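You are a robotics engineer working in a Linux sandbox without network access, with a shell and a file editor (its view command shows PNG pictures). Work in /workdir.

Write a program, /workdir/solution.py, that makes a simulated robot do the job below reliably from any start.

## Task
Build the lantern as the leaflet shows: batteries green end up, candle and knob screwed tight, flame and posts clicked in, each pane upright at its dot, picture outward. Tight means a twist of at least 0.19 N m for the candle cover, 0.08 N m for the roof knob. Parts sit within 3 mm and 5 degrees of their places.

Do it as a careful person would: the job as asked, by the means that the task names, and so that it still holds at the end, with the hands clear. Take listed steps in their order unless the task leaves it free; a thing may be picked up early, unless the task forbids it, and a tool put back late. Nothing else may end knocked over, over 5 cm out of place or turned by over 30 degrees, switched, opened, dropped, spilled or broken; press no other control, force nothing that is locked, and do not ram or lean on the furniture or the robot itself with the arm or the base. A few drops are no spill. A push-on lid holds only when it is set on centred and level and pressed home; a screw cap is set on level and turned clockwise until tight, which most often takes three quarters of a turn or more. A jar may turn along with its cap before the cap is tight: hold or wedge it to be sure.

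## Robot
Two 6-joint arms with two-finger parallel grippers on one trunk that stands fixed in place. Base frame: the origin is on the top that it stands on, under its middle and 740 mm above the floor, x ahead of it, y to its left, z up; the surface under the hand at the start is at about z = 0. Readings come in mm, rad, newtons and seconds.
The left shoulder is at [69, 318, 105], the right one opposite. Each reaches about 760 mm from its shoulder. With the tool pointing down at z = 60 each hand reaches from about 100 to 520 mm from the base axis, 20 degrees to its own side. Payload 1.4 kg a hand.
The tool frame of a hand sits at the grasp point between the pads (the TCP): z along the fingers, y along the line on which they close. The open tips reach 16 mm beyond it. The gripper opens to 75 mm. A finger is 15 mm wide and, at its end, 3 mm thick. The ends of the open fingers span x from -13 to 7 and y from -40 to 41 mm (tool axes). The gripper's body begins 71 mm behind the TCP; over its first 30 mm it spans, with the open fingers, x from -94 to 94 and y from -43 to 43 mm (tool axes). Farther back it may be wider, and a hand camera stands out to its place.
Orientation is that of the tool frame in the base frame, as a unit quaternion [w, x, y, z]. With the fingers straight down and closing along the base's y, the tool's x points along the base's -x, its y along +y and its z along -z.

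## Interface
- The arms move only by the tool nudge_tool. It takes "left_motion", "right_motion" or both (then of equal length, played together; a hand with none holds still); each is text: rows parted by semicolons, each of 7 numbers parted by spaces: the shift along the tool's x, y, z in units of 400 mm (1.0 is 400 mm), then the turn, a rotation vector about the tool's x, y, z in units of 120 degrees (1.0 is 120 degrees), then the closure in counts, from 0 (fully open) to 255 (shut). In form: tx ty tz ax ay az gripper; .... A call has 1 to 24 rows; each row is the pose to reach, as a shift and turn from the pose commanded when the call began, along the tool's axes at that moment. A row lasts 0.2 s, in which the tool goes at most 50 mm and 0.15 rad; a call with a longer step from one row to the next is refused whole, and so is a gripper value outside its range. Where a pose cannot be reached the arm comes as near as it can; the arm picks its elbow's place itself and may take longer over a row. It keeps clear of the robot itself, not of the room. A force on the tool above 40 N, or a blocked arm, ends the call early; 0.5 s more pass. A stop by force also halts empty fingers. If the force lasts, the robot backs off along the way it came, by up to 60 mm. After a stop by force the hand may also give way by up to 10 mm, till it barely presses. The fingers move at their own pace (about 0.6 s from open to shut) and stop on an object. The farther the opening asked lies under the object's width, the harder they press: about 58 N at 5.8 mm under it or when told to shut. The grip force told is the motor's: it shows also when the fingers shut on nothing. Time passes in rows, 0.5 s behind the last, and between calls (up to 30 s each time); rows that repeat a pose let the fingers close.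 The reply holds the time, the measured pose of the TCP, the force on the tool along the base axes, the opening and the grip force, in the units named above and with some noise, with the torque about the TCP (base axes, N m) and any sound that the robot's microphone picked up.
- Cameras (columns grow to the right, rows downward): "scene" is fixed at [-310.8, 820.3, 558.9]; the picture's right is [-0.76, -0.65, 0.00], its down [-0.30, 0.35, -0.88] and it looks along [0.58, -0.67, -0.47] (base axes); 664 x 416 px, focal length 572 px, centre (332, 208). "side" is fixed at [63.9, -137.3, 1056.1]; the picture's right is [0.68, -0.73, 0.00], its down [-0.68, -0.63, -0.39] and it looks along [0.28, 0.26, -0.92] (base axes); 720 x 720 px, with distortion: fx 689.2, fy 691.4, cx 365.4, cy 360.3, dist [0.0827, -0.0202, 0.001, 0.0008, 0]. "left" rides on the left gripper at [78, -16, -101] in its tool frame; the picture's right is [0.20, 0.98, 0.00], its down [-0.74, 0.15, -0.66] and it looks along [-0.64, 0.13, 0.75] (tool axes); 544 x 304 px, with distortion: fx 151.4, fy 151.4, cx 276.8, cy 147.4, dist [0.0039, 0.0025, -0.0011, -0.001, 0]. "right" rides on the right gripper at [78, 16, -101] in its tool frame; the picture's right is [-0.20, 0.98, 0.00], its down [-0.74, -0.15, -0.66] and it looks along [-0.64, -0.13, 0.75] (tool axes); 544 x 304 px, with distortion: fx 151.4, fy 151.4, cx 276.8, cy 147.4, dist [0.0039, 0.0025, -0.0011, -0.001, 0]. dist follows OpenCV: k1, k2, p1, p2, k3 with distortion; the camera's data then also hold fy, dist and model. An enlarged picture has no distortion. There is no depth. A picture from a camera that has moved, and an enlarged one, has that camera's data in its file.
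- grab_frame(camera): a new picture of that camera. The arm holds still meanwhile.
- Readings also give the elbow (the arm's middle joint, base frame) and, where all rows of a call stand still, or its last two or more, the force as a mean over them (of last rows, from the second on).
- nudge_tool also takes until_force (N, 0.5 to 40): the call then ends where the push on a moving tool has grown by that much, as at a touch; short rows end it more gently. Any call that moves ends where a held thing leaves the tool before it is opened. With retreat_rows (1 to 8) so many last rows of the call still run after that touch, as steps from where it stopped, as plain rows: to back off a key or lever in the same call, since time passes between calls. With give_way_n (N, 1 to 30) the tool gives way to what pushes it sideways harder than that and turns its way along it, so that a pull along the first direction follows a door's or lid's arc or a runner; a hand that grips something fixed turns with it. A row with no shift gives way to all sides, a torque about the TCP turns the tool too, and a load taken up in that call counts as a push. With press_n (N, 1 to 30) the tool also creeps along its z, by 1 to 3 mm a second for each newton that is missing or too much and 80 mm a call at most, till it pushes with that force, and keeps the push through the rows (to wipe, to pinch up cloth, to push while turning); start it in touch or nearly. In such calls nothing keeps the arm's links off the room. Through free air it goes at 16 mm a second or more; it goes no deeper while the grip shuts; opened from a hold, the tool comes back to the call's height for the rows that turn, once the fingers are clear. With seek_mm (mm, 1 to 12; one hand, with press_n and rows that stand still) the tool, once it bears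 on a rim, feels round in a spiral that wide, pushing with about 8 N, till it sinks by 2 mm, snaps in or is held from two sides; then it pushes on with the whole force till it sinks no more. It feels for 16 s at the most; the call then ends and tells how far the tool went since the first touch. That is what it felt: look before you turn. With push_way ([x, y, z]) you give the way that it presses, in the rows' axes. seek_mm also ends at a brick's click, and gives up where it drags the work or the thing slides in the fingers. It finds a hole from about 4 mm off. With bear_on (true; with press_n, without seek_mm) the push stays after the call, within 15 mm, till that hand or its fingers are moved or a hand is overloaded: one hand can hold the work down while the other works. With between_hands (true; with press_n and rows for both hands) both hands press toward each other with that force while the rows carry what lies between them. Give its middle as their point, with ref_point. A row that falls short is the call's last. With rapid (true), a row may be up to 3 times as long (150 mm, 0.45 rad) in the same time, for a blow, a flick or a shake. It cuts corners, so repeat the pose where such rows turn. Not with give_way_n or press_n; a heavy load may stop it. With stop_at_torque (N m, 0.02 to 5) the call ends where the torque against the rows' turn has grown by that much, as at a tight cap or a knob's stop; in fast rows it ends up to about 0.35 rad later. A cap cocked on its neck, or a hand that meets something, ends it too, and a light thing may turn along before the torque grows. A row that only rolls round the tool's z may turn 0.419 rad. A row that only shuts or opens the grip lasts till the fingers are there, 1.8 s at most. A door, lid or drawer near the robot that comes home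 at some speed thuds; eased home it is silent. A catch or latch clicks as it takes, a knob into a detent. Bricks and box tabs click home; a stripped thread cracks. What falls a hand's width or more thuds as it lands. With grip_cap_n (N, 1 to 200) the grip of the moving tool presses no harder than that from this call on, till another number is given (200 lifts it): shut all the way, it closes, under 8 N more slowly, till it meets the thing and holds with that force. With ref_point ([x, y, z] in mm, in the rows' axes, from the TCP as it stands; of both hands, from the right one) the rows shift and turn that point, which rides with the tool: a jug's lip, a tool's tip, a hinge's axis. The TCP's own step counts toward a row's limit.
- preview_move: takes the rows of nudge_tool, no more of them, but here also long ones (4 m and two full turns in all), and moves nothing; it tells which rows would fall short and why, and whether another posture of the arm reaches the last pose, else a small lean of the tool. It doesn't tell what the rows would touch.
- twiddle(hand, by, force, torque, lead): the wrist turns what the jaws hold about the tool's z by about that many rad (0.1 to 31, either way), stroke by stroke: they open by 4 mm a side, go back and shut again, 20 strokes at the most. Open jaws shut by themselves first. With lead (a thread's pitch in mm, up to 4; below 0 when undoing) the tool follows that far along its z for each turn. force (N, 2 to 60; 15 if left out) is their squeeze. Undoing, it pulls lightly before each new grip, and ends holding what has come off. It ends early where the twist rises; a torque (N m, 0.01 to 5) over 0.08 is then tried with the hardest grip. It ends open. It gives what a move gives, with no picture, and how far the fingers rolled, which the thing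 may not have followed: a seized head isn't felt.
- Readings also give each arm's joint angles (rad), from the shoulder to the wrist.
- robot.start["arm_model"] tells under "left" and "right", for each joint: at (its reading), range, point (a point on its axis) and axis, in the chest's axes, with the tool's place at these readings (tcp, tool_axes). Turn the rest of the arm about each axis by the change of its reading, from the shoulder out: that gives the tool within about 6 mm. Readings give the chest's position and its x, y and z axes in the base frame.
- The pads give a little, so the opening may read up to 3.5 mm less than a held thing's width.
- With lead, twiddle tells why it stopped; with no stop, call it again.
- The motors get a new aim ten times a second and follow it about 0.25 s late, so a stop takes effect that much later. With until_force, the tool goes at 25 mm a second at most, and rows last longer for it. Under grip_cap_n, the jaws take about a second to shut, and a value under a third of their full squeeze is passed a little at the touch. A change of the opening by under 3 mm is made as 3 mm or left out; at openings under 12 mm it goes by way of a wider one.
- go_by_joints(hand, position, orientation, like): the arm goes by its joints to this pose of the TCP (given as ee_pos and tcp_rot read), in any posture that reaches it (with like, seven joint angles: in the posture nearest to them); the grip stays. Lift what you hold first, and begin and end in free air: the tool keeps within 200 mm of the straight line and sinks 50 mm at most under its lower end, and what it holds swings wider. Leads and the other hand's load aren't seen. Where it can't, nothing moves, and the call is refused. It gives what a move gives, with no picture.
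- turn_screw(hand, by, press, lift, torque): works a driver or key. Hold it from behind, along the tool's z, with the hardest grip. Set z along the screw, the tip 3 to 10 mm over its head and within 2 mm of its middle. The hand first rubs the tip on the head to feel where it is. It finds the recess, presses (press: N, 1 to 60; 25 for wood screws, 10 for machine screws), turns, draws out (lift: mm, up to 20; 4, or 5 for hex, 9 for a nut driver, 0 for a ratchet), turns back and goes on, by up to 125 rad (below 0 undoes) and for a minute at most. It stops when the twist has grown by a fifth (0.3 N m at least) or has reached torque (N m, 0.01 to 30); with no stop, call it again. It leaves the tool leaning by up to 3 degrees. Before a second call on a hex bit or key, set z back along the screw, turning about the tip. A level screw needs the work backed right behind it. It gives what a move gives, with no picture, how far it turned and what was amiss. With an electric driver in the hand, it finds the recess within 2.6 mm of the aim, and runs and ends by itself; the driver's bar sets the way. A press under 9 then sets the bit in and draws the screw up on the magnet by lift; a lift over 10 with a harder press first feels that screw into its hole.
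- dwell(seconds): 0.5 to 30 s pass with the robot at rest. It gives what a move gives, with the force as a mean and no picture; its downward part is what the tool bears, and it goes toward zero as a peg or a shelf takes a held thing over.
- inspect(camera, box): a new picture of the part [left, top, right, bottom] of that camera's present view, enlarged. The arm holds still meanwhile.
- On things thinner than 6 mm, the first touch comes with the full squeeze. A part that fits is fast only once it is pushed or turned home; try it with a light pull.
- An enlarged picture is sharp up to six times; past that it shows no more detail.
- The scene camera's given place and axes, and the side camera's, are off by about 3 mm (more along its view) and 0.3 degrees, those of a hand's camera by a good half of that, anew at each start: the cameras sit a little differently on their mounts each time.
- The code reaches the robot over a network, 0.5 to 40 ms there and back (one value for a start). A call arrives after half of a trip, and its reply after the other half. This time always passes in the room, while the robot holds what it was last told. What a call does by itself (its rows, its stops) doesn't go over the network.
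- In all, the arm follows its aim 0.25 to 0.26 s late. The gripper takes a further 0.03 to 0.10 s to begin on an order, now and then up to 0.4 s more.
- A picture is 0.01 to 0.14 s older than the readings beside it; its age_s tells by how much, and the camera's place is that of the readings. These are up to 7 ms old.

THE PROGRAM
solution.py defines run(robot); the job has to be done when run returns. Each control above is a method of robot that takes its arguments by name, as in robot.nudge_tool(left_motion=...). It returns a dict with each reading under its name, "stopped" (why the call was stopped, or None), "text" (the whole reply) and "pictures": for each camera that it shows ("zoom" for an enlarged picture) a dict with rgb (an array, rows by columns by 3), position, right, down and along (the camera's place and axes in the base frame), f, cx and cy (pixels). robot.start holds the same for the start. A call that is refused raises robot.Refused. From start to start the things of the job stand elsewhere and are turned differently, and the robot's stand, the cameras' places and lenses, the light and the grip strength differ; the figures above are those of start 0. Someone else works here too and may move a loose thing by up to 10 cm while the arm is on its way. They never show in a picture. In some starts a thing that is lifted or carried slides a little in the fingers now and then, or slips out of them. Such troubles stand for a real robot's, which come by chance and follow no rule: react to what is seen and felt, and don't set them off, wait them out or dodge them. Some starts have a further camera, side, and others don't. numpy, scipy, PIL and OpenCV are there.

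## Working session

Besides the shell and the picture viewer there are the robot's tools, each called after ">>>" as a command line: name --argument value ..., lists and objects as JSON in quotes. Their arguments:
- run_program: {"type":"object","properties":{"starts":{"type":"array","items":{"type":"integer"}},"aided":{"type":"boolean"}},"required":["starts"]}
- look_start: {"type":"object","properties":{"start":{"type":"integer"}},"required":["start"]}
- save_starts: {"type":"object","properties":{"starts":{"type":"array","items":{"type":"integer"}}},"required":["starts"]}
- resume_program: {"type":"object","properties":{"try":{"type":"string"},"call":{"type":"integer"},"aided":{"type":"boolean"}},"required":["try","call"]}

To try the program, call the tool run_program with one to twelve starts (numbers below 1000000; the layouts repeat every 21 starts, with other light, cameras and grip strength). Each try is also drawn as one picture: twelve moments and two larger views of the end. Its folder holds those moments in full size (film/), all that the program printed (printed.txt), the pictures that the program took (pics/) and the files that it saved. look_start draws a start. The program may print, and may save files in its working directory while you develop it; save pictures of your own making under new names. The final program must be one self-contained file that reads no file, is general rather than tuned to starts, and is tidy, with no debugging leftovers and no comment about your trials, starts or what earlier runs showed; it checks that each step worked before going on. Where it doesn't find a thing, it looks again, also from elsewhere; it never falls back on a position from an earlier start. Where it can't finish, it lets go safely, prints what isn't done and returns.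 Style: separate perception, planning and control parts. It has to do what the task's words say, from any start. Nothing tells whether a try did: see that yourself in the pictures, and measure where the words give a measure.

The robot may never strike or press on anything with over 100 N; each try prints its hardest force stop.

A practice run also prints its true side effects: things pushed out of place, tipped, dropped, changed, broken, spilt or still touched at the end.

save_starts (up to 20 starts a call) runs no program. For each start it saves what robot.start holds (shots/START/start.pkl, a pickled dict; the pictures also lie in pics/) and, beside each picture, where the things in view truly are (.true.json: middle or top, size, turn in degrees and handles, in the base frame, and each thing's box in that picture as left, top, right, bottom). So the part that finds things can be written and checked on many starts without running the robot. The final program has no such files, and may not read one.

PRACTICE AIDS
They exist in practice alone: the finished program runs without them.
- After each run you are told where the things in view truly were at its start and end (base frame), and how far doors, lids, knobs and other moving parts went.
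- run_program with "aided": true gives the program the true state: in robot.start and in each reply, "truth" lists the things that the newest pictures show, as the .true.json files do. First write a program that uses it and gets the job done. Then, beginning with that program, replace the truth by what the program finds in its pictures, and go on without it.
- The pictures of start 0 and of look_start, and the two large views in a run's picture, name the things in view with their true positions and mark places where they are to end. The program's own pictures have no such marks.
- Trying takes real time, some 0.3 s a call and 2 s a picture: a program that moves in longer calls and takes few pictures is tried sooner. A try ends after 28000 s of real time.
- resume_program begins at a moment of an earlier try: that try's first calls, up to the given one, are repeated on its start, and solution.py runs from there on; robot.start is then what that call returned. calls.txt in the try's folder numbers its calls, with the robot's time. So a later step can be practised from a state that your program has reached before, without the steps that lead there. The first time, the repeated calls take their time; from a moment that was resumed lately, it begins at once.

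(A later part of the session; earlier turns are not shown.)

```bash
cd /workdir && cat src/a_geometry.py src/b_shape.py src/c_parts.py
```

```text
"""Builds the lantern kit with a two-armed robot.

Parts of this file: geometry, models of the parts and of the robot, perception,
planning, control, and the job itself.  Lengths are in mm and angles in rad;
a pose is a 4 x 4 matrix.
"""
import itertools
import math

import cv2
import numpy as np
from scipy.sparse.csgraph import dijkstra
from scipy.spatial import ConvexHull
from scipy.spatial.distance import cdist
from scipy.spatial.transform import Rotation

# ============================================================================
# Geometry
# ============================================================================

DEG = math.pi / 180
UP = np.array([0.0, 0.0, 1.0])


def vec(*values):
    return np.array(values, float)


def unit(v):
    v = np.asarray(v, float)
    return v / (np.linalg.norm(v, axis=-1, keepdims=True) + 1e-12)


def norm(v):
    return float(np.linalg.norm(v))


def wrap(angle, period=2 * math.pi):
    return (angle + period / 2) % period - period / 2


def pose(rotation=None, position=None):
    T = np.eye(4)
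    if rotation is not None:
        T[:3, :3] = rotation
    if position is not None:
        T[:3, 3] = position
    return T


def shift(x=0.0, y=0.0, z=0.0):
    return pose(None, (x, y, z))


def turn_x(a):
    c, s = math.cos(a), math.sin(a)
    return np.array([[1, 0, 0, 0], [0, c, -s, 0], [0, s, c, 0], [0, 0, 0, 1.0]])


def turn_y(a):
    c, s = math.cos(a), math.sin(a)
    return np.array([[c, 0, s, 0], [0, 1, 0, 0], [-s, 0, c, 0], [0, 0, 0, 1.0]])


def turn_z(a):
    c, s = math.cos(a), math.sin(a)
    return np.array([[c, -s, 0, 0], [s, c, 0, 0], [0, 0, 1, 0], [0, 0, 0, 1.0]])


def inverse(T):
    return pose(T[:3, :3].T, -T[:3, :3].T @ T[:3, 3])


def apply(T, points):
    return np.asarray(points, float) @ T[:3, :3].T + T[:3, 3]


def rotation_of(rotvec):
    return cv2.Rodrigues(np.ascontiguousarray(rotvec, float))[0]


def rotvec_of(R):
    return Rotation.from_matrix(R[:3, :3]).as_rotvec()


def nudge_of(twist):
    """The pose for a shift and a rotation vector, given as six numbers."""
    return pose(rotation_of(twist[3:6]), twist[:3])


def twist_of(T):
    return np.concatenate([T[:3, 3], rotvec_of(T)])


def yaw_of(T):
    return math.atan2(T[1, 0], T[0, 0])


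def tilt_of(T):
    return math.acos(np.clip(T[2, 2], -1, 1))


def standing(x, y, z=0.0, yaw=0.0):
    return shift(x, y, z) @ turn_z(yaw)


def along(axis, position=(0, 0, 0), hint=(1.0, 0.0, 0.0)):
    """A pose whose z is this axis and whose x is near the hint."""
    z = unit(axis)
    y = np.cross(z, hint)
    if norm(y) < 1e-3:
        y = np.cross(z, np.roll(hint, 1) + 0.1)
    y = unit(y)
    return pose(np.column_stack([np.cross(y, z), y, z]), position)


def blend(A, B, share):
    """The pose this share of the way from A to B."""
    R = A[:3, :3] @ rotation_of(share * rotvec_of(A[:3, :3].T @ B[:3, :3]))
    return pose(R, A[:3, 3] + share * (B[:3, 3] - A[:3, 3]))


def gap_between(A, B):
    """Distance and angle between two poses."""
    return norm(A[:3, 3] - B[:3, 3]), norm(rotvec_of(A[:3, :3].T @ B[:3, :3]))



def about(point, T):
    """The motion T carried out about this point."""
    return shift(*point) @ T @ shift(*-np.asarray(point, float))


def turn_onto(a, b):
    """The least turn that takes direction a to direction b."""
    axis = np.cross(unit(a), unit(b))
    return pose(rotation_of(unit(axis) * math.atan2(norm(axis), unit(a) @ unit(b))))


def adjoint(T):
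    """Takes a twist in the frame T to the frame that T is given in."""
    A = np.zeros((6, 6))
    A[:3, :3] = A[3:, 3:] = T[:3, :3]
    x, y, z = T[:3, 3]
    A[:3, 3:] = np.array([[0, -z, y], [z, 0, -x], [-y, x, 0]]) @ T[:3, :3]
    return A


def turns(axis, angles):
    """A stack of turns about axis 0, 1 or 2."""
    T = np.zeros((len(angles), 4, 4))
    a, b = (axis + 1) % 3, (axis + 2) % 3
    T[:, axis, axis] = T[:, 3, 3] = 1
    T[:, a, a] = T[:, b, b] = np.cos(angles)
    T[:, b, a] = np.sin(angles)
    T[:, a, b] = -T[:, b, a]
    return T

# ============================================================================
# Models: shapes
# ============================================================================

# Log brightness, log red/green and log blue/green against the table top, and their spreads.
MATERIALS = {
    "any": ((0.0, 0.0, 0.0), (99.0, 99.0, 99.0)),
    "brown": ((-0.45, 0.28, -0.23), (0.70, 0.14, 0.17)),
    "hollow": ((-1.50, 0.20, -0.15), (0.70, 0.25, 0.25)),
    "black": ((-0.90, -0.01, 0.02), (0.70, 0.10, 0.12)),
    "white": ((0.65, 0.00, 0.00), (0.45, 0.10, 0.12)),
    "wax": ((0.35, 0.00, -0.13), (0.55, 0.08, 0.11)),
    "wax top": ((0.60, 0.00, -0.10), (0.50, 0.08, 0.11)),
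    "finger": ((-1.00, 0.00, 0.00), (0.65, 0.10, 0.12)),
    "wood": ((0.15, 0.10, -0.30), (0.55, 0.09, 0.14)),
    "slate": ((-0.65, -0.11, -0.05), (0.60, 0.08, 0.10)),
    "lime": ((-0.15, -0.50, -0.60), (0.70, 0.22, 0.28)),
    "green": ((-0.30, -0.65, -0.42), (0.70, 0.30, 0.22)),
    "blue": ((-0.15, -0.30, 0.58), (0.70, 0.25, 0.27)),
    "pink": ((0.20, 0.48, 0.22), (0.70, 0.22, 0.16)),
    "yellow": ((0.05, 0.17, -1.00), (0.70, 0.15, 0.42)),
    "orange": ((0.10, 0.40, -0.95), (0.70, 0.18, 0.42)),
    "red": ((-0.45, 1.05, 0.10), (0.70, 0.42, 0.25)),
    "brass": ((-0.35, 0.25, -0.80), (0.85, 0.18, 0.40)),
}
MATERIAL_INDEX = {name: k for k, name in enumerate(MATERIALS)}
MATERIAL_MEAN = np.array([m for m, _ in MATERIALS.values()], np.float32)
MATERIAL_SPREAD = np.array([s for _, s in MATERIALS.values()], np.float32)


class Solid:
    """A convex body, as its corners and its bounding planes."""

    def __init__(self, corners):
        hull = ConvexHull(corners)
        self.corners = np.asarray(corners, float)[hull.vertices]
        self.seams = np.asarray(corners, float)[np.vstack([hull.simplices[:, [k, k - 1]] for k in range(3)])]
        self.planes = np.unique(hull.equations.round(6), axis=0)
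        self.centre = (self.corners.min(0) + self.corners.max(0)) / 2
        self.radius = np.linalg.norm(self.corners - self.centre, axis=1).max()

    def hides(self, eye, points, skin):
        """Which points lie behind this body, grown by skin, as seen from the eye."""
        start = self.planes[:, :3] @ eye + self.planes[:, 3] - skin
        slope = (points - eye) @ self.planes[:, :3].T
        with np.errstate(divide="ignore", invalid="ignore"):
            reach = -start / slope
        enter = np.where(slope < 0, reach, 0.0).max(1)
        leave = np.where(slope >= 0, reach, 1.0).min(1)
        return np.maximum(enter, 0.0) < np.minimum(leave, 1.0)

    def distance(self, points):
        """A lower bound of the points' distance from the body; negative inside."""
        return (points @ self.planes[:, :3].T + self.planes[:, 3]).max(-1)


def box_corners(x, y, z):
    return np.array(list(itertools.product(x, y, z)), float)


def square(half, z):
    return box_corners((-half, half), (-half, half), (z,))


def ring(radius, z, centre=(0, 0), count=16):
    a = np.arange(count) * 2 * math.pi / count
    return np.column_stack([centre[0] + radius * np.cos(a), centre[1] + radius * np.sin(a), np.full(count, z)])


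class Shape:
    """What a thing looks like: samples of its edges, round flanks, and convex bodies.

    An edge sample is a row of: point, tangent, and for each of its two faces the
    normal and the way that leads into that face; then the two materials.
    """

    def __init__(self):
        self.samples = np.zeros((0, 20))
        self.flanks = []
        self.solids = []

    def body(self, *corners):
        self.solids.append(Solid(np.vstack(corners)))
        return self

    def add(self, points, tangent, normals, ways, materials):
        columns = [points, tangent, normals[0], ways[0], normals[1], ways[1]]
        rows = [np.broadcast_to(c, np.shape(points)) for c in columns]
        ids = np.broadcast_to([MATERIAL_INDEX[m] for m in materials], (len(points), 2))
        self.samples = np.vstack([self.samples, np.hstack(rows + [ids])])

    def sweep(self, outline, outward, profile, materials, skip=()):
        """Edges of a profile of (offset, z), listed with the body on its left, run round an outline."""
        tangent = np.cross(UP, outward)
        steps = unit(np.diff(np.array(profile, float), axis=0))
        for k in range(1, len(profile) - 1):
            if k in skip:
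                continue
            ways = [sign * (outward * step[0] + UP * step[1]) for sign, step in ((-1, steps[k - 1]), (1, steps[k]))]
            normals = [outward * step[1] - UP * step[0] for step in steps[k - 1:k + 1]]
            points = outline + outward * profile[k][0] + UP * profile[k][1]
            self.add(points, tangent, normals, ways, materials[k - 1:k + 1])
        return self

    def lathe(self, profile, materials, centre=(0, 0), count=24, skip=(), flanks=()):
        """A round form; the profile's offsets are radii."""
        outward = ring(1.0, 0.0, count=count)
        for k in flanks:
            self.flanks.append((vec(*centre, 0), profile[k], profile[k + 1], MATERIAL_INDEX[materials[k]]))
        return self.sweep(vec(*centre, 0), outward, profile, materials, skip)

    def oblong(self, half, profile, materials, centre=(0, 0), count=(8, 8), inset=0.0, skip=()):
        """A rectangular form; the profile's offsets add to the half sizes."""
        for axis, sign in itertools.product((0, 1), (-1, 1)):
            n = count[1 - axis]
            outline, outward = np.zeros((n, 3)), np.zeros((n, 3))
            outline[:, axis], outward[:, axis] = sign * half[axis], sign
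            outline[:, 1 - axis] = (half[1 - axis] - inset) * ((np.arange(n) + 0.5) * 2 / max(n, 1) - 1)
            self.sweep(outline + vec(*centre, 0), outward, profile, materials, skip)
        return self

    def line(self, start, end, normals, materials, count):
        """A straight outer edge between two faces with these normals."""
        tangent = unit(np.subtract(end, start))
        first, second = (unit(n - tangent * (tangent @ n)) for n in np.array(normals, float))
        ways = unit(first * (first @ second) - second), unit(second * (first @ second) - first)
        share = ((np.arange(count) + 0.5) / count)[:, None]
        self.add(start + share * np.subtract(end, start), tangent, (first, second), ways, materials)
        return self

    def uprights(self, half, heights, material, centre=(0, 0), count=8):
        """The four upright edges of a block."""
        for sx, sy in itertools.product((-1, 1), (-1, 1)):
            x, y = centre[0] + sx * half[0], centre[1] + sy * half[1]
            self.line(vec(x, y, heights[0]), vec(x, y, heights[1]), [(sx, 0, 0), (0, sy, 0)], (material,) * 2, count)
        return self

    def edges(self, eye):
        """The edges that face the eye: points, tangents, ways into the inner face, both materials."""
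        S = self.samples
        sight = unit(eye - S[:, 0:3])
        first, second = (sight * S[:, 6:9]).sum(1) > 0.03, (sight * S[:, 12:15]).sum(1) > 0.03
        keep = (first != second) | (first & (S[:, 18] != S[:, 19]))
        way = np.where(first[:, None], S[:, 9:12], S[:, 15:18])
        inner = np.where(first, S[:, 18], S[:, 19])
        outer = np.where(first & second, S[:, 19], 0)
        rows = [np.column_stack([S[:, 0:6], way, inner, outer])[keep]]
        for centre, (r0, z0), (r1, z1), material in self.flanks:
            e = eye - centre
            cosine = (r0 + (r1 - r0) / (z1 - z0) * (e[2] - z0)) / (math.hypot(e[0], e[1]) + 1e-9)
            if abs(cosine) < 0.98:
                count = int(np.clip(abs(z1 - z0) / 2.5, 2, 14))
                share = ((np.arange(count) + 0.5) / count)[:, None]
                for sign in (-1, 1):
                    a = math.atan2(e[1], e[0]) + sign * math.acos(cosine)
                    out = vec(math.cos(a), math.sin(a), 0)
                    step = out * (r1 - r0) + UP * (z1 - z0)
                    rest = np.concatenate([unit(step), -out, [material, 0]])
                    rows.append(np.hstack([centre + out * r0 + UP * z0 + share * step, np.tile(rest, (count, 1))]))
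        return np.vstack(rows)



class Kind:
    """A sort of thing: its shape, how many turns about z leave it alike (0: any), and its width in a grip.

    A hold is a point of it between the pads, which close along its y, and how far that point
    lies inside the fingers' outline.
    """

    def __init__(self, name, shape, folds=1, width=0.0, holds=(), tilts=(0, 12, 22, 32, 42), skin=0.4):
        self.name, self.shape, self.folds, self.width, self.skin = name, shape, folds, width, skin
        self.holds, self.tilts = holds, tilts
        corners = np.vstack([solid.corners for solid in shape.solids])
        self.low, self.high = corners.min(0), corners.max(0)
        self.middle = (self.low + self.high) / 2
        self.corners = box_corners(*zip(self.low, self.high))
        self.radius = float(np.linalg.norm(corners[:, :2], axis=1).max())
        seams = np.vstack([solid.seams for solid in shape.solids])
        share = np.linspace(0, 1, 15)[:, None, None]
        points = np.vstack([corners, (seams[:, 0] * share + seams[:, 1] * (1 - share)).reshape(-1, 3)])
        self.points = points[np.unique(np.round(points / max(7.0, self.radius / 5)), axis=0, return_index=True)[1]]


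# ============================================================================
# Models: the kit
# ============================================================================

BASE_TOP, HOLDER_TOP, CELL_FLOOR = 24.0, 38.0, 24.0
POST_PITCH, CELL_PITCH, DOT_REACH = 48.0, 16.6, 61.0
SIDES = {"green": (0, -1), "blue": (1, 0), "pink": (0, 1), "yellow": (-1, 0)}
CORNERS = ((1, -1), (1, 1), (-1, 1), (-1, -1))


def base_shape():
    s = Shape().body(square(68.5, 0), square(68.5, BASE_TOP - 1.5)).body(ring(25.6, 20), ring(25.6, HOLDER_TOP - 1.2))
    s.oblong((69.75, 69.75), [(-9, 0.3), (0, 0.3), (0, 23.9), (-9, 23.9)], ["brown"] * 3, count=(14, 14), inset=9)
    for colour, (x, y) in SIDES.items():
        s.lathe([(9, 24.3), (5, 24.3), (0, 24.3)], ["brown", colour], (x * DOT_REACH, y * DOT_REACH), 14)
    for x, y in CORNERS:
        s.oblong((5, 5), [(3, BASE_TOP), (1, BASE_TOP), (0.5, BASE_TOP - 1), (0.5, 10)], ["brown", "brown", "hollow"],
                 (x * POST_PITCH, y * POST_PITCH), (3, 3), 0.5)
    s.lathe([(30, BASE_TOP), (25.65, BASE_TOP), (25.65, HOLDER_TOP), (20, HOLDER_TOP)], ["brown", "black", "black"],
            count=36, flanks=[1])
    for x in (-1, 0, 1):
        s.lathe([(9, HOLDER_TOP), (7.45, HOLDER_TOP), (7.45, 25)], ["black", "hollow"], (x * CELL_PITCH, 0), 12)
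    return s


def battery_shape(r=7.0, re=6.9, z0=0.3, zg=36.2, z1=49.5):
    s = Shape().body(ring(6.7, 0.5), ring(6.7, 49.3))
    return s.lathe([(0, z0), (re, z0), (r, 2), (r, zg), (r, 48), (re, z1), (0, z1)],
                   ["black", "black", "black", "lime", "lime", "lime"], count=18, skip=(2, 4), flanks=(2, 3))


def cover_shape(r=29.0, z0=0.0, z1=62.0):
    s = Shape().body(ring(28.8, 0.3, count=24), ring(28.8, 61.3, count=24))
    s.lathe([(20, z0), (r, z0), (r, z1), (20, z1)], ["wax", "wax", "wax top"], count=40, flanks=[1])
    return s.lathe([(9, z1), (3.0, z1 - 0.7), (3.0, 55)], ["wax top", "wax"], count=12)


def flame_shape(rp=2.7, z0=0.0, r0=1.9, rs=3.8, zs=6.8, r1=6.2, z1=9.6, r2=6.35, z2=17.5, r3=3.8, z3=25.9, r4=0.3, z4=34.0):
    s = Shape().body(ring(3.6, 7.3), ring(6, 10), ring(6.1, 17.8), ring(0.2, 33)).body(ring(2.5, 0.3), ring(2.5, 7))
    profile = [(0, z0), (r0, z0), (rp, 1.2), (rp, zs), (rs, zs), (r1, z1), (r2, z2), (r3, z3), (r4, z4)]
    return s.lathe(profile, ["wax"] * 3 + ["orange"] * 5, count=14, flanks=(2, 4, 5, 6, 7))


def post_shape(h=8.0, top=110.0, peg=12.0, hp=5.0, rt=3.4, zt=115.0, rc=2.0, zc=117.0):
    s = Shape().body(square(7.8, 0.2), square(7.8, top - 0.3)).body(square(hp - 0.3, -peg + 0.5), square(hp - 0.3, 0))
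    s.body(ring(3, top - 1, count=8), ring(3, zt, count=8))
    s.uprights((h, h), (0, top), "brown", count=16).uprights((hp, hp), (-peg + 1.5, 0), "brown", count=4)
    for x, y in CORNERS:
        s.oblong((2, 2), [(-1, top - 5), (0, top - 5), (0, top), (-1, top)], ["brown"] * 3, ((h - 2) * x, (h - 2) * y), (2, 2), skip=(1,))
    s.oblong((h, h), [(-2, 0), (0, 0), (0, 5)], ["brown"] * 2, count=(2, 2), inset=-2.5)
    s.oblong((hp - 0.6, hp - 0.6), [(-2, -peg), (0, -peg), (0.6, -peg + 1.5)], ["brown"] * 2, count=(3, 3))
    return s.lathe([(rt, top), (rt, zt), (rc, zc), (0, zc)], ["brown"] * 3, count=10, flanks=(0, 1))


def pane_shape(colour, w=43.0, t=1.5, top=109.0):
    s = Shape().body(box_corners((-42.8, 42.8), (-1.3, 1.3), (0.2, 108.8)))
    s.oblong((w, t), [(-1, 0), (0, 0), (0, top), (-1, top)], [colour] * 3, count=(20, 1))
    return s.uprights((w, t), (0, top), colour, count=20)


def frame_shape(h=60.8, z0=0.0, z1=8.0, o=35.1, r=4.0, c=0.8):
    s = Shape()
    for k in range(4):
        s.body(apply(turn_z(k * math.pi / 2), box_corners((-60, 60), (36, 60), (1.2, 6.8))))
    s.oblong((h, h), [(-9, z0), (0, z0), (0, z1), (-9, z1)], ["brown"] * 3, count=(14, 14), inset=4)
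    s.oblong((o, o), [(9, z1), (0, z1 - c), (0, z0 + c), (9, z0)], ["brown"] * 3, count=(10, 10), inset=2)
    for x, y in CORNERS:
        s.lathe([(9, z1), (r, z1 - c), (r, z0 + c), (9, z0)], ["brown", "hollow", "brown"], (x * POST_PITCH, y * POST_PITCH), 10)
    return s


def roof_shape(h=66.0, z0=5.4, z1=9.2, ha=19.5, za=42.0, hb=15.6, hb2=15.6, zb=61.0, r=2.7, zs=70.0, hp=34.0):
    s = Shape().body(square(h - 0.5, z0 + 0.3), square(h - 0.5, z1 - 0.3), square(ha - 0.5, za - 0.5))
    s.body(box_corners((0.7 - hb, hb - 0.7), (0.7 - hb2, hb2 - 0.7), (za - 3, zb - 0.5))).body(square(hp - 0.5, 0.3), square(hp - 0.5, z0))
    s.body(ring(2.6, zb - 1, count=8), ring(2.6, zs - 0.5, count=8))
    s.oblong((h, h), [(-9, z0), (0, z0), (0, z1), (ha - h, za)], ["slate"] * 3, count=(14, 14), inset=3)
    s.oblong((hb, hb2), [(0, za), (0, zb), (-5, zb)], ["slate"] * 2, count=(5, 5), inset=2).uprights((hb - 0.4, hb2 - 0.4), (za, zb - 1), "slate", count=4)
    s.oblong((hp, hp), [(-9, 0), (0, 0), (0, z0)], ["slate"] * 2, count=(8, 8), inset=2)
    for x, y in CORNERS:
        s.line(vec(h * x, h * y, z1), vec(ha * x, ha * y, za), [(x * (za - z1), 0, h - ha), (0, y * (za - z1), h - ha)], ("slate",) * 2, 10)
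    return s.lathe([(9, zb), (r, zb), (r, zs - 0.4), (0, zs - 0.4)], ["slate", "brass", "brass"], count=12, flanks=[1])


def knob_shape(r=11.5, z0=0.0, z1=12.5, r2=9.6, z2=17.6, r3=6.1, z3=22.6, z4=22.9):
    s = Shape().body(ring(r - 0.5, 0.4), ring(r - 0.5, z1), ring(r2 - 0.5, z2), ring(r3 - 0.5, z3 - 0.4))
    return s.lathe([(0, z0), (r, z0), (r, z1), (r2, z2), (r3, z3), (0.1, z4)], ["brass", "brass", "red", "red", "red"], count=20, flanks=(1, 2, 3, 4))


def board_shape(hx, hy, top):
    s = Shape().body(box_corners((0.5 - hx, hx - 0.5), (0.5 - hy, hy - 0.5), (0, top - 0.5)))
    return s.oblong((hx, hy), [(-5, 0), (0, 0), (0, top), (-5, top)], ["wood"] * 3, count=(int(hx / 5) + 1, int(hy / 5) + 1), inset=3)


def stand_shape():
    s = Shape().body(box_corners((-35, 35), (-76, 76), (0, 4)))
    for side in (-1, 1):
        s.body(box_corners((-35, 35), (side * 36, side * 66), (0, 17.5)))
    return s


BASE = Kind("base", base_shape())
BATTERY = Kind("battery", battery_shape(), 0, 14.0, [((0, 0, 44), 8)])
COVER = Kind("candle cover", cover_shape(), 0, 58.0, [((0, 0, 48), 10)], (0, 10, 20, 30, 40))
FLAME = Kind("flame", flame_shape(), 0, 12.8, [((0, 0, 15), 6.2)], (-90, -48, -42, 0, 22, 40, 70, 76, 90))
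POST = Kind("post", post_shape(), 4, 16.0, [((0, 0, 80), 10), ((0, 0, 98), 10)])
PANES = {colour: Kind(name + " pane", pane_shape(colour), 1, 3.0, [((x, 0, z), 11) for x in (-6, 6) for z in (68, 78, 88)], (16, 22, 28, 34, 41, 48))
         for colour, name in (("green", "giraffe"), ("blue", "fish"), ("pink", "flower"), ("yellow", "butterfly"))}
FRAME = Kind("top frame", frame_shape(), 4, 26.0, [((x, y, 5), 8) for x in (-8, 8) for y in (-48, 48)])
ROOF = Kind("roof", roof_shape(), 4, 32.0, [((0, 0, 55), 8)])
KNOB = Kind("knob", knob_shape(), 0, 23.0, [((0, 0, 8.5), 6.5)], (15, 22, 29, 36))
BAR = Kind("bar", board_shape(105, 22.5, 17), 2)
PANE_RACK = Kind("pane rack", board_shape(116, 60, 14), 2)
POST_RACK = Kind("post rack", board_shape(105, 30, 19), 2)
STAND = Kind("stand", stand_shape(), 2)
```

```bash
cd /workdir && cat src/d_robot.py src/e_fit.py
```

```text
# ============================================================================
# Models: the robot
# ============================================================================

HANDS = ("left", "right")
OTHER = {"left": "right", "right": "left"}
SIDE = {"left": 1, "right": -1}
JOINT_LOW = vec(-2.5, -1.54, 0.035, -1.536, -1.536, -2.059)
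JOINT_HIGH = vec(2.5, 2.06, 3.05, 1.536, 1.536, 2.059)
JOINT_STIFFNESS = vec(80, 80, 80, 10, 10, 10)
FULL_OPENING = 75.0
DOWNWARD = pose(np.diag([-1.0, 1.0, -1.0]))
WRIST_TO_TCP = vec(44, 0, 166.3)
# For each joint: the step that leads to it, its axis, its sense and its angle at a reading of zero.
JOINTS = ((shift(), 2, 1, 0), (shift(20, 0, 105), 1, 1, 0), (shift(0, 0, 264), 1, 1, -math.pi / 2),
          (shift(245, 0, 60), 1, 1, -math.pi / 2), (shift(0, 0, -74), 0, -1, 0), (shift(), 2, -1, 0))
FLANGE = DOWNWARD @ shift(*WRIST_TO_TCP)


def arm_foot(hand):
    return shift(60, 300 * SIDE[hand], 0)


def joints_of(hand, reading):
    """The six joint angles of a reading, counted alike for both arms and refined by the finer reading of the pose."""
    j, mirror = reading[hand + "_joint angles"], -SIDE[hand]
    q = vec(mirror * j[0], j[1], j[3], j[4], mirror * (j[5] - math.pi / 2), mirror * j[6])
    T, told = tool_pose(arm_foot(hand), q), Rotation.from_quat(np.roll(reading[hand + "_tcp_rot"], -1)).as_matrix()
    weight = 1 / vec(0.1, 0.1, 0.1, 7e-4, 7e-4, 7e-4)
    J = weight[:, None] * (adjoint(shift(*-T[:3, 3])) @ joint_screws(arm_foot(hand), q)[0])
    miss = weight * np.concatenate([reading[hand + "_ee_pos"] - T[:3, 3], rotvec_of(told @ T[:3, :3].T)])
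    return q + np.clip(np.linalg.solve(J.T @ J + np.eye(6) / 6e-4 ** 2, J.T @ miss), -0.002, 0.002)


def link_frames(foot, Q):
    """For a stack of postures: the frames after each joint, and the tool's."""
    frames, T = [], foot
    for k, (step, axis, sense, zero) in enumerate(JOINTS):
        T = T @ step @ turns(axis, sense * Q[:, k] + zero)
        frames.append(T)
    return frames + [T @ FLANGE]


def tool_pose(foot, q):
    return link_frames(foot, q[None])[-1][0]


def postures(foot, tools):
    """The joint angles for a stack of tool poses; NaN where the arm is too short."""
    tools = inverse(foot) @ np.reshape(tools, (-1, 4, 4))
    R = tools[:, :3, :3]
    wrist = tools[:, :3, 3] - R @ WRIST_TO_TCP
    swing = np.arctan2(wrist[:, 1], wrist[:, 0])
    M = turns(2, -swing)[:, :3, :3] @ R @ DOWNWARD[:3, :3]
    pitch = np.arctan2(M[:, 0, 2], M[:, 2, 2])
    out = np.hypot(wrist[:, 0], wrist[:, 1]) + 74 * np.sin(pitch) - 20
    up = wrist[:, 2] + 74 * np.cos(pitch) - 105
    forearm = math.hypot(245, 60)
    cosine = (out ** 2 + up ** 2 - 264 ** 2 - forearm ** 2) / (2 * 264 * forearm)
    bend = np.arccos(np.where(np.abs(cosine) < 1, cosine, np.nan))
    shoulder = np.arctan2(out, up) - np.arctan2(forearm * np.sin(bend), 264 + forearm * np.cos(bend))
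    elbow = bend + math.atan2(60, 245)
    return np.column_stack([swing, shoulder, elbow, pitch + math.pi - shoulder - elbow,
                            np.arcsin(np.clip(M[:, 1, 2], -1, 1)), -np.arctan2(M[:, 1, 0], M[:, 1, 1])])


def joint_screws(foot, q):
    """The twist of each joint in the base frame, as columns; and the weight's torque on each, in N m."""
    frames = np.array(link_frames(foot, q[None]))[:, 0]
    axes = np.array([sense * frames[k, :3, axis] for k, (_, axis, sense, _) in enumerate(JOINTS)])
    screws = np.hstack([np.cross(frames[:6, :3, 3], axes), axes])
    torque = np.zeros(6)
    for last, mass, point in ((2, 1.5, frames[2, :3, 3]), (3, 1.0, frames[3, :3, 3]), (6, 1.0, apply(frames[6], (-40, 0, -100)))):
        torque[:last] += (screws[:last, 2] + np.cross(axes[:last], point)[:, 2]) * mass * 9.81e-3
    return screws.T, torque


def finger_back(z):
    return np.interp(z, (-55, -47, -37, 16), (-96, -96, -57, -5))


def finger_thickness(z):
    return np.interp(z, (-45, -14, 16), (22, 7.5, 3))


def finger_shape(side, front=7.0, tip=16.0, t0=2.25, t1=7.3, z1=-13.1, t2=21.0, back=-4.6, back2=-50.3, in0=0.0, in2=1.5):
    """One finger, with its inner face at y = 0."""
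    s = Shape()
    for levels in ((16, -14), (-14, -37, -45, -55)):
        s.body([(x, side * y, z) for z in levels for x in (7, finger_back(z)) for y in (0, finger_thickness(z))])
    faces = ("finger", "finger")
    for (ta, za), (tb, zb) in (((t0, tip - 1), (t1, z1)), ((t1, z1), (t2, -45))):
        s.line(vec(front, side * ta, za), vec(front, side * tb, zb), [(1, 0, 0), (0, side, 0)], faces, 12)
    s.line(vec(back, side * in0, tip), vec(back2, side * in2, -30), [(0, -side, 0), (-1, 0, 1)], faces, 20)
    return s


FINGER_KINDS = {side: Kind("finger", finger_shape(side), skin=1.0) for side in (-1, 1)}
PALM = [Solid(box_corners((-98, 7), (-41, 41), (-83, -55)))]


def pad_point(bite):
    """The point in the tool's frame that lies this far inside both long edges of the fingers."""
    return vec(7 - bite, 0, 28 - 2.414 * bite)


def hand_balls(hand, opening):
    """Balls (x, y, z, radius) in the tool's frame that fill the hand; the fingers' come first."""
    balls = []
    for z in (14.3, 9.5, 4, -2, -9, -17, -27, -38, -47):
        r = finger_thickness(z) / 2 + 0.2
        count = int((7 - finger_back(z)) / max(5.5, 1.7 * r)) + 1
        balls += [(x, side * (opening / 2 + r), z, r) for x in np.linspace(7 - r, finger_back(z) + r, count) for side in (-1, 1)]
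    balls += [(x, y, -68, 16) for x in (-84, -59, -33, -7) for y in (-27, 0, 27)]
    balls += [(-84, 0, -94, 17), (87, -18 * SIDE[hand], -111, 20), (55, -12 * SIDE[hand], -116, 14), (20, -6 * SIDE[hand], -120, 14)]
    balls += [(-44, 0, z, 33) for z in (-105, -138, -170)]
    return np.array(balls)


# Balls that fill the links, by the frame that carries them.
LINK_BALLS = {
    0: np.array([(0, 0, 35, 52), (15, 0, 100, 55)], float),
    1: np.array([(0, 0, z, 46) for z in (55, 105, 155, 210)] + [(0, 0, 264, 54)], float),
    2: np.array([(-25, 0, 30, 44), (25, 0, 45, 46)] + [(x, 0, 60, 43) for x in (70, 115, 160, 205, 245)], float),
    3: np.array([(35, 0, -28, 38), (45, 0, -74, 38), (75, 0, -74, 38)], float),
}
COARSE_BALLS = 7 + sum(len(balls) for balls in LINK_BALLS.values())


def arm_balls(foot, Q, tool_balls):
    """For a stack of postures: the balls' centres, and their radii. The links' balls come last."""
    frames = link_frames(foot, Q)
    groups = [(frames[6], tool_balls)] + [(frames[k], LINK_BALLS[k]) for k in (3, 2, 1, 0)]
    centres = [balls[:, :3] @ T[:, :3, :3].transpose(0, 2, 1) + T[:, None, :3, 3] for T, balls in groups]
    return np.concatenate(centres, axis=1), np.concatenate([balls[:, 3] for _, balls in groups])

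# ============================================================================
# Perception: pictures, and fitting models to their edges
# ============================================================================

class View:
    """One picture, with its lens and the colour that the table top has in it."""

    def __init__(self, camera, picture, grey=None):
        self.camera = camera
        self.rgb = np.asarray(picture["rgb"]).astype(np.float32)
        self.height, self.width = self.rgb.shape[:2]
        axes = np.column_stack([picture["right"], picture["down"], picture["along"]]).astype(float)
        self.told = pose(Rotation.from_matrix(axes).as_matrix(), picture["position"])
        self.focal = vec(picture["f"], picture.get("fy", picture["f"]))
        self.centre = vec(picture["cx"] - 0.5, picture["cy"] - 0.5)
        self.dist = np.array(picture["dist"], float) if picture.get("dist") is not None else np.zeros(5)
        self.grey = np.log(np.median(self.rgb.reshape(-1, 3), axis=0) + 8) if grey is None else grey

    def project(self, points):
        """Pixels of points in the camera's frame; points out of sight land far outside."""
        z = np.maximum(points[..., 2], 1e-6)
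        x, y = points[..., 0] / z, points[..., 1] / z
        r2 = np.minimum(x * x + y * y, 6.0)
        k1, k2, p1, p2, k3 = self.dist
        wide = (x * x + y * y > 1.3 * ((self.width / self.focal[0]) ** 2 + (self.height / self.focal[1]) ** 2) / 4)
        gain = 1 + r2 * (k1 + r2 * (k2 + r2 * k3))
        u = np.where(wide, x, x * gain + 2 * p1 * x * y + p2 * (r2 + 2 * x * x))
        v = np.where(wide, y, y * gain + p1 * (r2 + 2 * y * y) + 2 * p2 * x * y)
        pixels = np.stack([u, v], -1) * self.focal + self.centre
        return np.where(points[..., 2:3] > 5, np.clip(pixels, -1e4, 1e4), -1e4)

    def rays(self, pixels):
        """Directions in the camera's frame that belong to pixels."""
        K = np.array([[self.focal[0], 0, self.centre[0]], [0, self.focal[1], self.centre[1]], [0, 0, 1]])
        flat = cv2.undistortPoints(np.array(pixels, float).reshape(-1, 1, 2), K, self.dist).reshape(-1, 2)
        return unit(np.column_stack([flat, np.ones(len(flat))]))

    def inside(self, pixels, margin=1):
        u, v = pixels[..., 0], pixels[..., 1]
        return (u >= margin) & (v >= margin) & (u <= self.width - 1 - margin) & (v <= self.height - 1 - margin)

    def tones(self, rgb):
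        """Brightness and hue against the table top, as the materials are listed."""
        L = np.log(np.maximum(rgb, 0) + 8) - self.grey.astype(np.float32)
        return np.stack([L.mean(-1), L[..., 0] - L[..., 1], L[..., 2] - L[..., 1]], -1)


def likeness(tones, material):
    """How well tones suit a material (an index, or an array of them), from 0 to 1."""
    d2 = (((tones - MATERIAL_MEAN[material]) / MATERIAL_SPREAD[material]) ** 2).sum(-1)
    return (1 + d2 / 6) ** -3


def sample(image, pixels):
    """The image's values at an array of pixels."""
    flat = np.asarray(pixels, np.float32).reshape(-1, 2)
    size = len(flat)
    padded = np.zeros((-(-max(size, 1) // 512) * 512, 2), np.float32)
    padded[:size] = flat
    values = cv2.remap(image, padded.reshape(-1, 512, 2), None, cv2.INTER_LINEAR, borderMode=cv2.BORDER_REPLICATE)
    return values.reshape((-1,) + image.shape[2:])[:size].reshape(np.shape(pixels)[:-1] + image.shape[2:])


def hidden(points, bodies, balls):
    """Which points, in the camera's frame, lie behind one of the bodies (pose, solids, skin) or balls."""
    rays, (centres, radii) = unit(points), balls
    ahead = rays @ centres.T
    nearest = np.clip(ahead, 0, np.linalg.norm(points, axis=1)[:, None])
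    covered = ((centres ** 2).sum(1) - 2 * nearest * ahead + nearest ** 2 < radii ** 2).any(1)
    for T, solids, skin in bodies:
        back = inverse(T)
        for solid in solids:
            centre = T[:3, :3] @ solid.centre + T[:3, 3]
            near = ~covered & (centre @ centre - np.maximum(rays @ centre, 0) ** 2 < (solid.radius + 2 * abs(skin)) ** 2)
            if near.any():
                covered[near] = solid.hides(back[:3, 3], apply(back, points[near]), skin)
    return covered


class Trace:
    """The edges of one shape that one picture should show, and the edges found beside them."""

    CHOICES = 4

    def __init__(self, view, shape, T, bodies, balls):
        self.view, self.T = view, T
        rows = shape.edges(inverse(T)[:3, 3])
        points = apply(T, rows[:, 0:3])
        pixels = view.project(points)
        run = view.project(points + 0.1 * rows[:, 3:6] @ T[:3, :3].T) - pixels
        inward = view.project(points + 0.1 * rows[:, 6:9] @ T[:3, :3].T) - pixels
        normal = unit(run) @ np.array([[0, 1.0], [-1, 0]])
        normal *= -np.sign((normal * inward).sum(1))[:, None]
        keep = view.inside(pixels, 3) & (np.linalg.norm(run, axis=1) * points[:, 2] > 0.012 * view.focal[0])
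        keep[keep] = ~hidden(points[keep], [(T, shape.solids, -0.35)] + bodies, balls)
        self.local, self.pixels, self.normal = rows[keep, 0:3], pixels[keep], normal[keep]
        self.inner, self.outer = rows[keep, 9].astype(int), rows[keep, 10].astype(int)
        self.count = int(keep.sum())
        self.scale = view.focal[0] / np.maximum(points[keep, 2], 1.0)

    def moved(self, T):
        """How far each edge moves across itself, in pixels, if the shape has this pose."""
        return ((self.view.project(apply(T, self.local)) - self.pixels) * self.normal).sum(1)

    def search(self, reach):
        """Finds the likeliest edges within this many pixels across each sample."""
        view = self.view
        step = max(1.0, reach / 28)
        half = int(reach / step) + 4
        offsets = np.arange(-half, half + 1) * step
        line = self.pixels[:, None] + offsets[None, :, None] * self.normal[:, None]
        side = (self.normal @ np.array([[0, 1.0], [-1, 0]]))[:, None] * 1.2 * step
        image = view.rgb if step < 1.5 else cv2.GaussianBlur(view.rgb, (0, 0), 0.45 * step)
        rgb = (sample(image, line) + sample(image, line + side) + sample(image, line - side)) / 3
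        slope = np.linalg.norm(rgb[:, 2:] - rgb[:, :-2], axis=-1)
        before = view.tones((rgb[:, 1:-5] + rgb[:, 0:-6]) / 2)
        after = view.tones((rgb[:, 5:-1] + rgb[:, 6:]) / 2)
        low, mid, high = slope[:, 1:-3], slope[:, 2:-2], slope[:, 3:-1]
        contrast = np.linalg.norm((before - after) * vec(1.0, 1.8, 1.5), axis=-1)
        inner, outer = self.inner[:, None], self.outer[:, None]
        suits = likeness(before, inner) * (0.25 + 0.75 * likeness(after, outer))
        suits *= 1 - 0.6 * likeness(after, inner) / (likeness(after, inner) + likeness(before, inner) + 1e-6)
        merit = (mid >= low) * (mid > high) * suits * contrast ** 2 / (contrast ** 2 + 0.03) * mid / (mid + 6)
        merit *= view.inside(line[:, 3:-3], 1)
        best = np.argsort(-merit, axis=1)[:, :self.CHOICES]
        low, mid, high = (np.take_along_axis(a, best, 1) for a in (low, mid, high))
        fraction = np.clip(0.5 * (low - high) / np.minimum(low - 2 * mid + high, -1e-6), -0.5, 0.5)
        self.found = offsets[3:-3][best] + fraction * step
        self.merit = np.take_along_axis(merit, best, 1)
        self.step = step


class Fit:
    """Fits standardised unknowns, which start at zero with unit spread, to the edges in pictures.

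    places(x) gives, for each sight (view, shape), the shape's pose in the camera's frame;
    screens(x) gives, for each sight, the bodies and the balls that may hide it.
    """

    STRAY = 0.06

    def __init__(self, sights, places, screens, size):
        self.sights, self.places, self.screens = sights, places, screens
        self.x, self.cov = np.zeros(size), np.eye(size)
        rng = np.random.default_rng(1)
        for stage in range(5):
            if not self._trace():
                break
            spread = np.sqrt(((self.J @ self.cov) * self.J).sum(1))
            reach = float(np.clip(2.8 * np.percentile(spread, 85), 5, 110))
            self._search(reach)
            last = reach <= 5
            starts = np.zeros((1, size))
            if not last:
                draws = rng.standard_normal((60 if stage else 160, size)) @ np.linalg.cholesky(self.cov).T
                starts = np.vstack([starts, draws * rng.uniform(0.4, 1.5, (len(draws), 1))])
            self._settle(starts, max(reach / 7, 1.2), max(reach / 30, 0.7), last)
            if last and stage:
                break
        self._judge()

    def _trace(self):
        places, screens = self.places(self.x), self.screens(self.x)
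        self.traces = [Trace(view, shape, T, *hide) for (view, shape), T, hide in zip(self.sights, places, screens)]
        self.live = [k for k, t in enumerate(self.traces) if t.count >= 3]
        if not self.live:
            return False
        columns = []
        for axis in np.eye(len(self.x)):
            moved = self.places(self.x + 1e-3 * axis)
            columns.append(np.concatenate([self.traces[k].moved(moved[k]) for k in self.live]) * 1e3)
        self.J = np.column_stack(columns)
        return True

    def _search(self, reach):
        traces = [self.traces[k] for k in self.live]
        for trace in traces:
            trace.search(reach)
        self.found = np.vstack([t.found for t in traces])
        self.merit = np.vstack([t.merit for t in traces])
        self.noise = np.concatenate([np.hypot(1.2 * t.step, 0.45 * t.scale) for t in traces])

    def _shares(self, moves, width):
        miss = self.found[None] - moves[:, :, None]
        weight = self.merit * np.exp(-0.5 * np.minimum((miss / width) ** 2, 60))
        total = weight.sum(-1) + self.STRAY
        return weight / total[..., None], total

    def _settle(self, steps, wide, narrow, last):
        J, eye = self.J, np.eye(len(self.x))
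        for k, width in enumerate(np.geomspace(wide, narrow, 8)):
            shares, total = self._shares(steps @ J.T, width)
            if k in (2, 5, 7):
                merit = np.log(total).sum(1) * 0.25 - 0.5 * ((steps + self.x) ** 2).sum(1)
                keep = np.argsort(-merit)[:{2: 30, 5: 6, 7: 1}[k]]
                steps, shares = steps[keep], shares[keep]
            trust = 1 / np.maximum(self.noise, 1.5 * width) ** 2
            weights = shares.sum(-1) * trust
            H = (J.T[None] * weights[:, None, :]) @ J + eye
            pull = ((shares * self.found).sum(-1) * trust) @ J - self.x
            steps = np.linalg.solve(H, pull[..., None])[..., 0]
        self.x = self.x + steps[0]
        self.info = H[0]
        self.cov = np.linalg.inv(H[0] if last else (H[0] - eye) / 3 + eye)
        self.moves = J @ steps[0]

    def _judge(self):
        """For each sight: how many samples it has, and the share of them that met an edge."""
        self.counts = [t.count for t in self.traces]
        self.support = [0.0] * len(self.traces)
        at = 0
        for k in self.live:
            t = self.traces[k]
            miss = np.abs(t.found - self.moves[at:at + t.count, None])
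            t.met = ((miss < np.maximum(1.2, 0.4 * t.scale)[:, None]) & (t.merit > self.STRAY)).any(1)
            self.support[k] = float(t.met.mean())
            at += t.count
```

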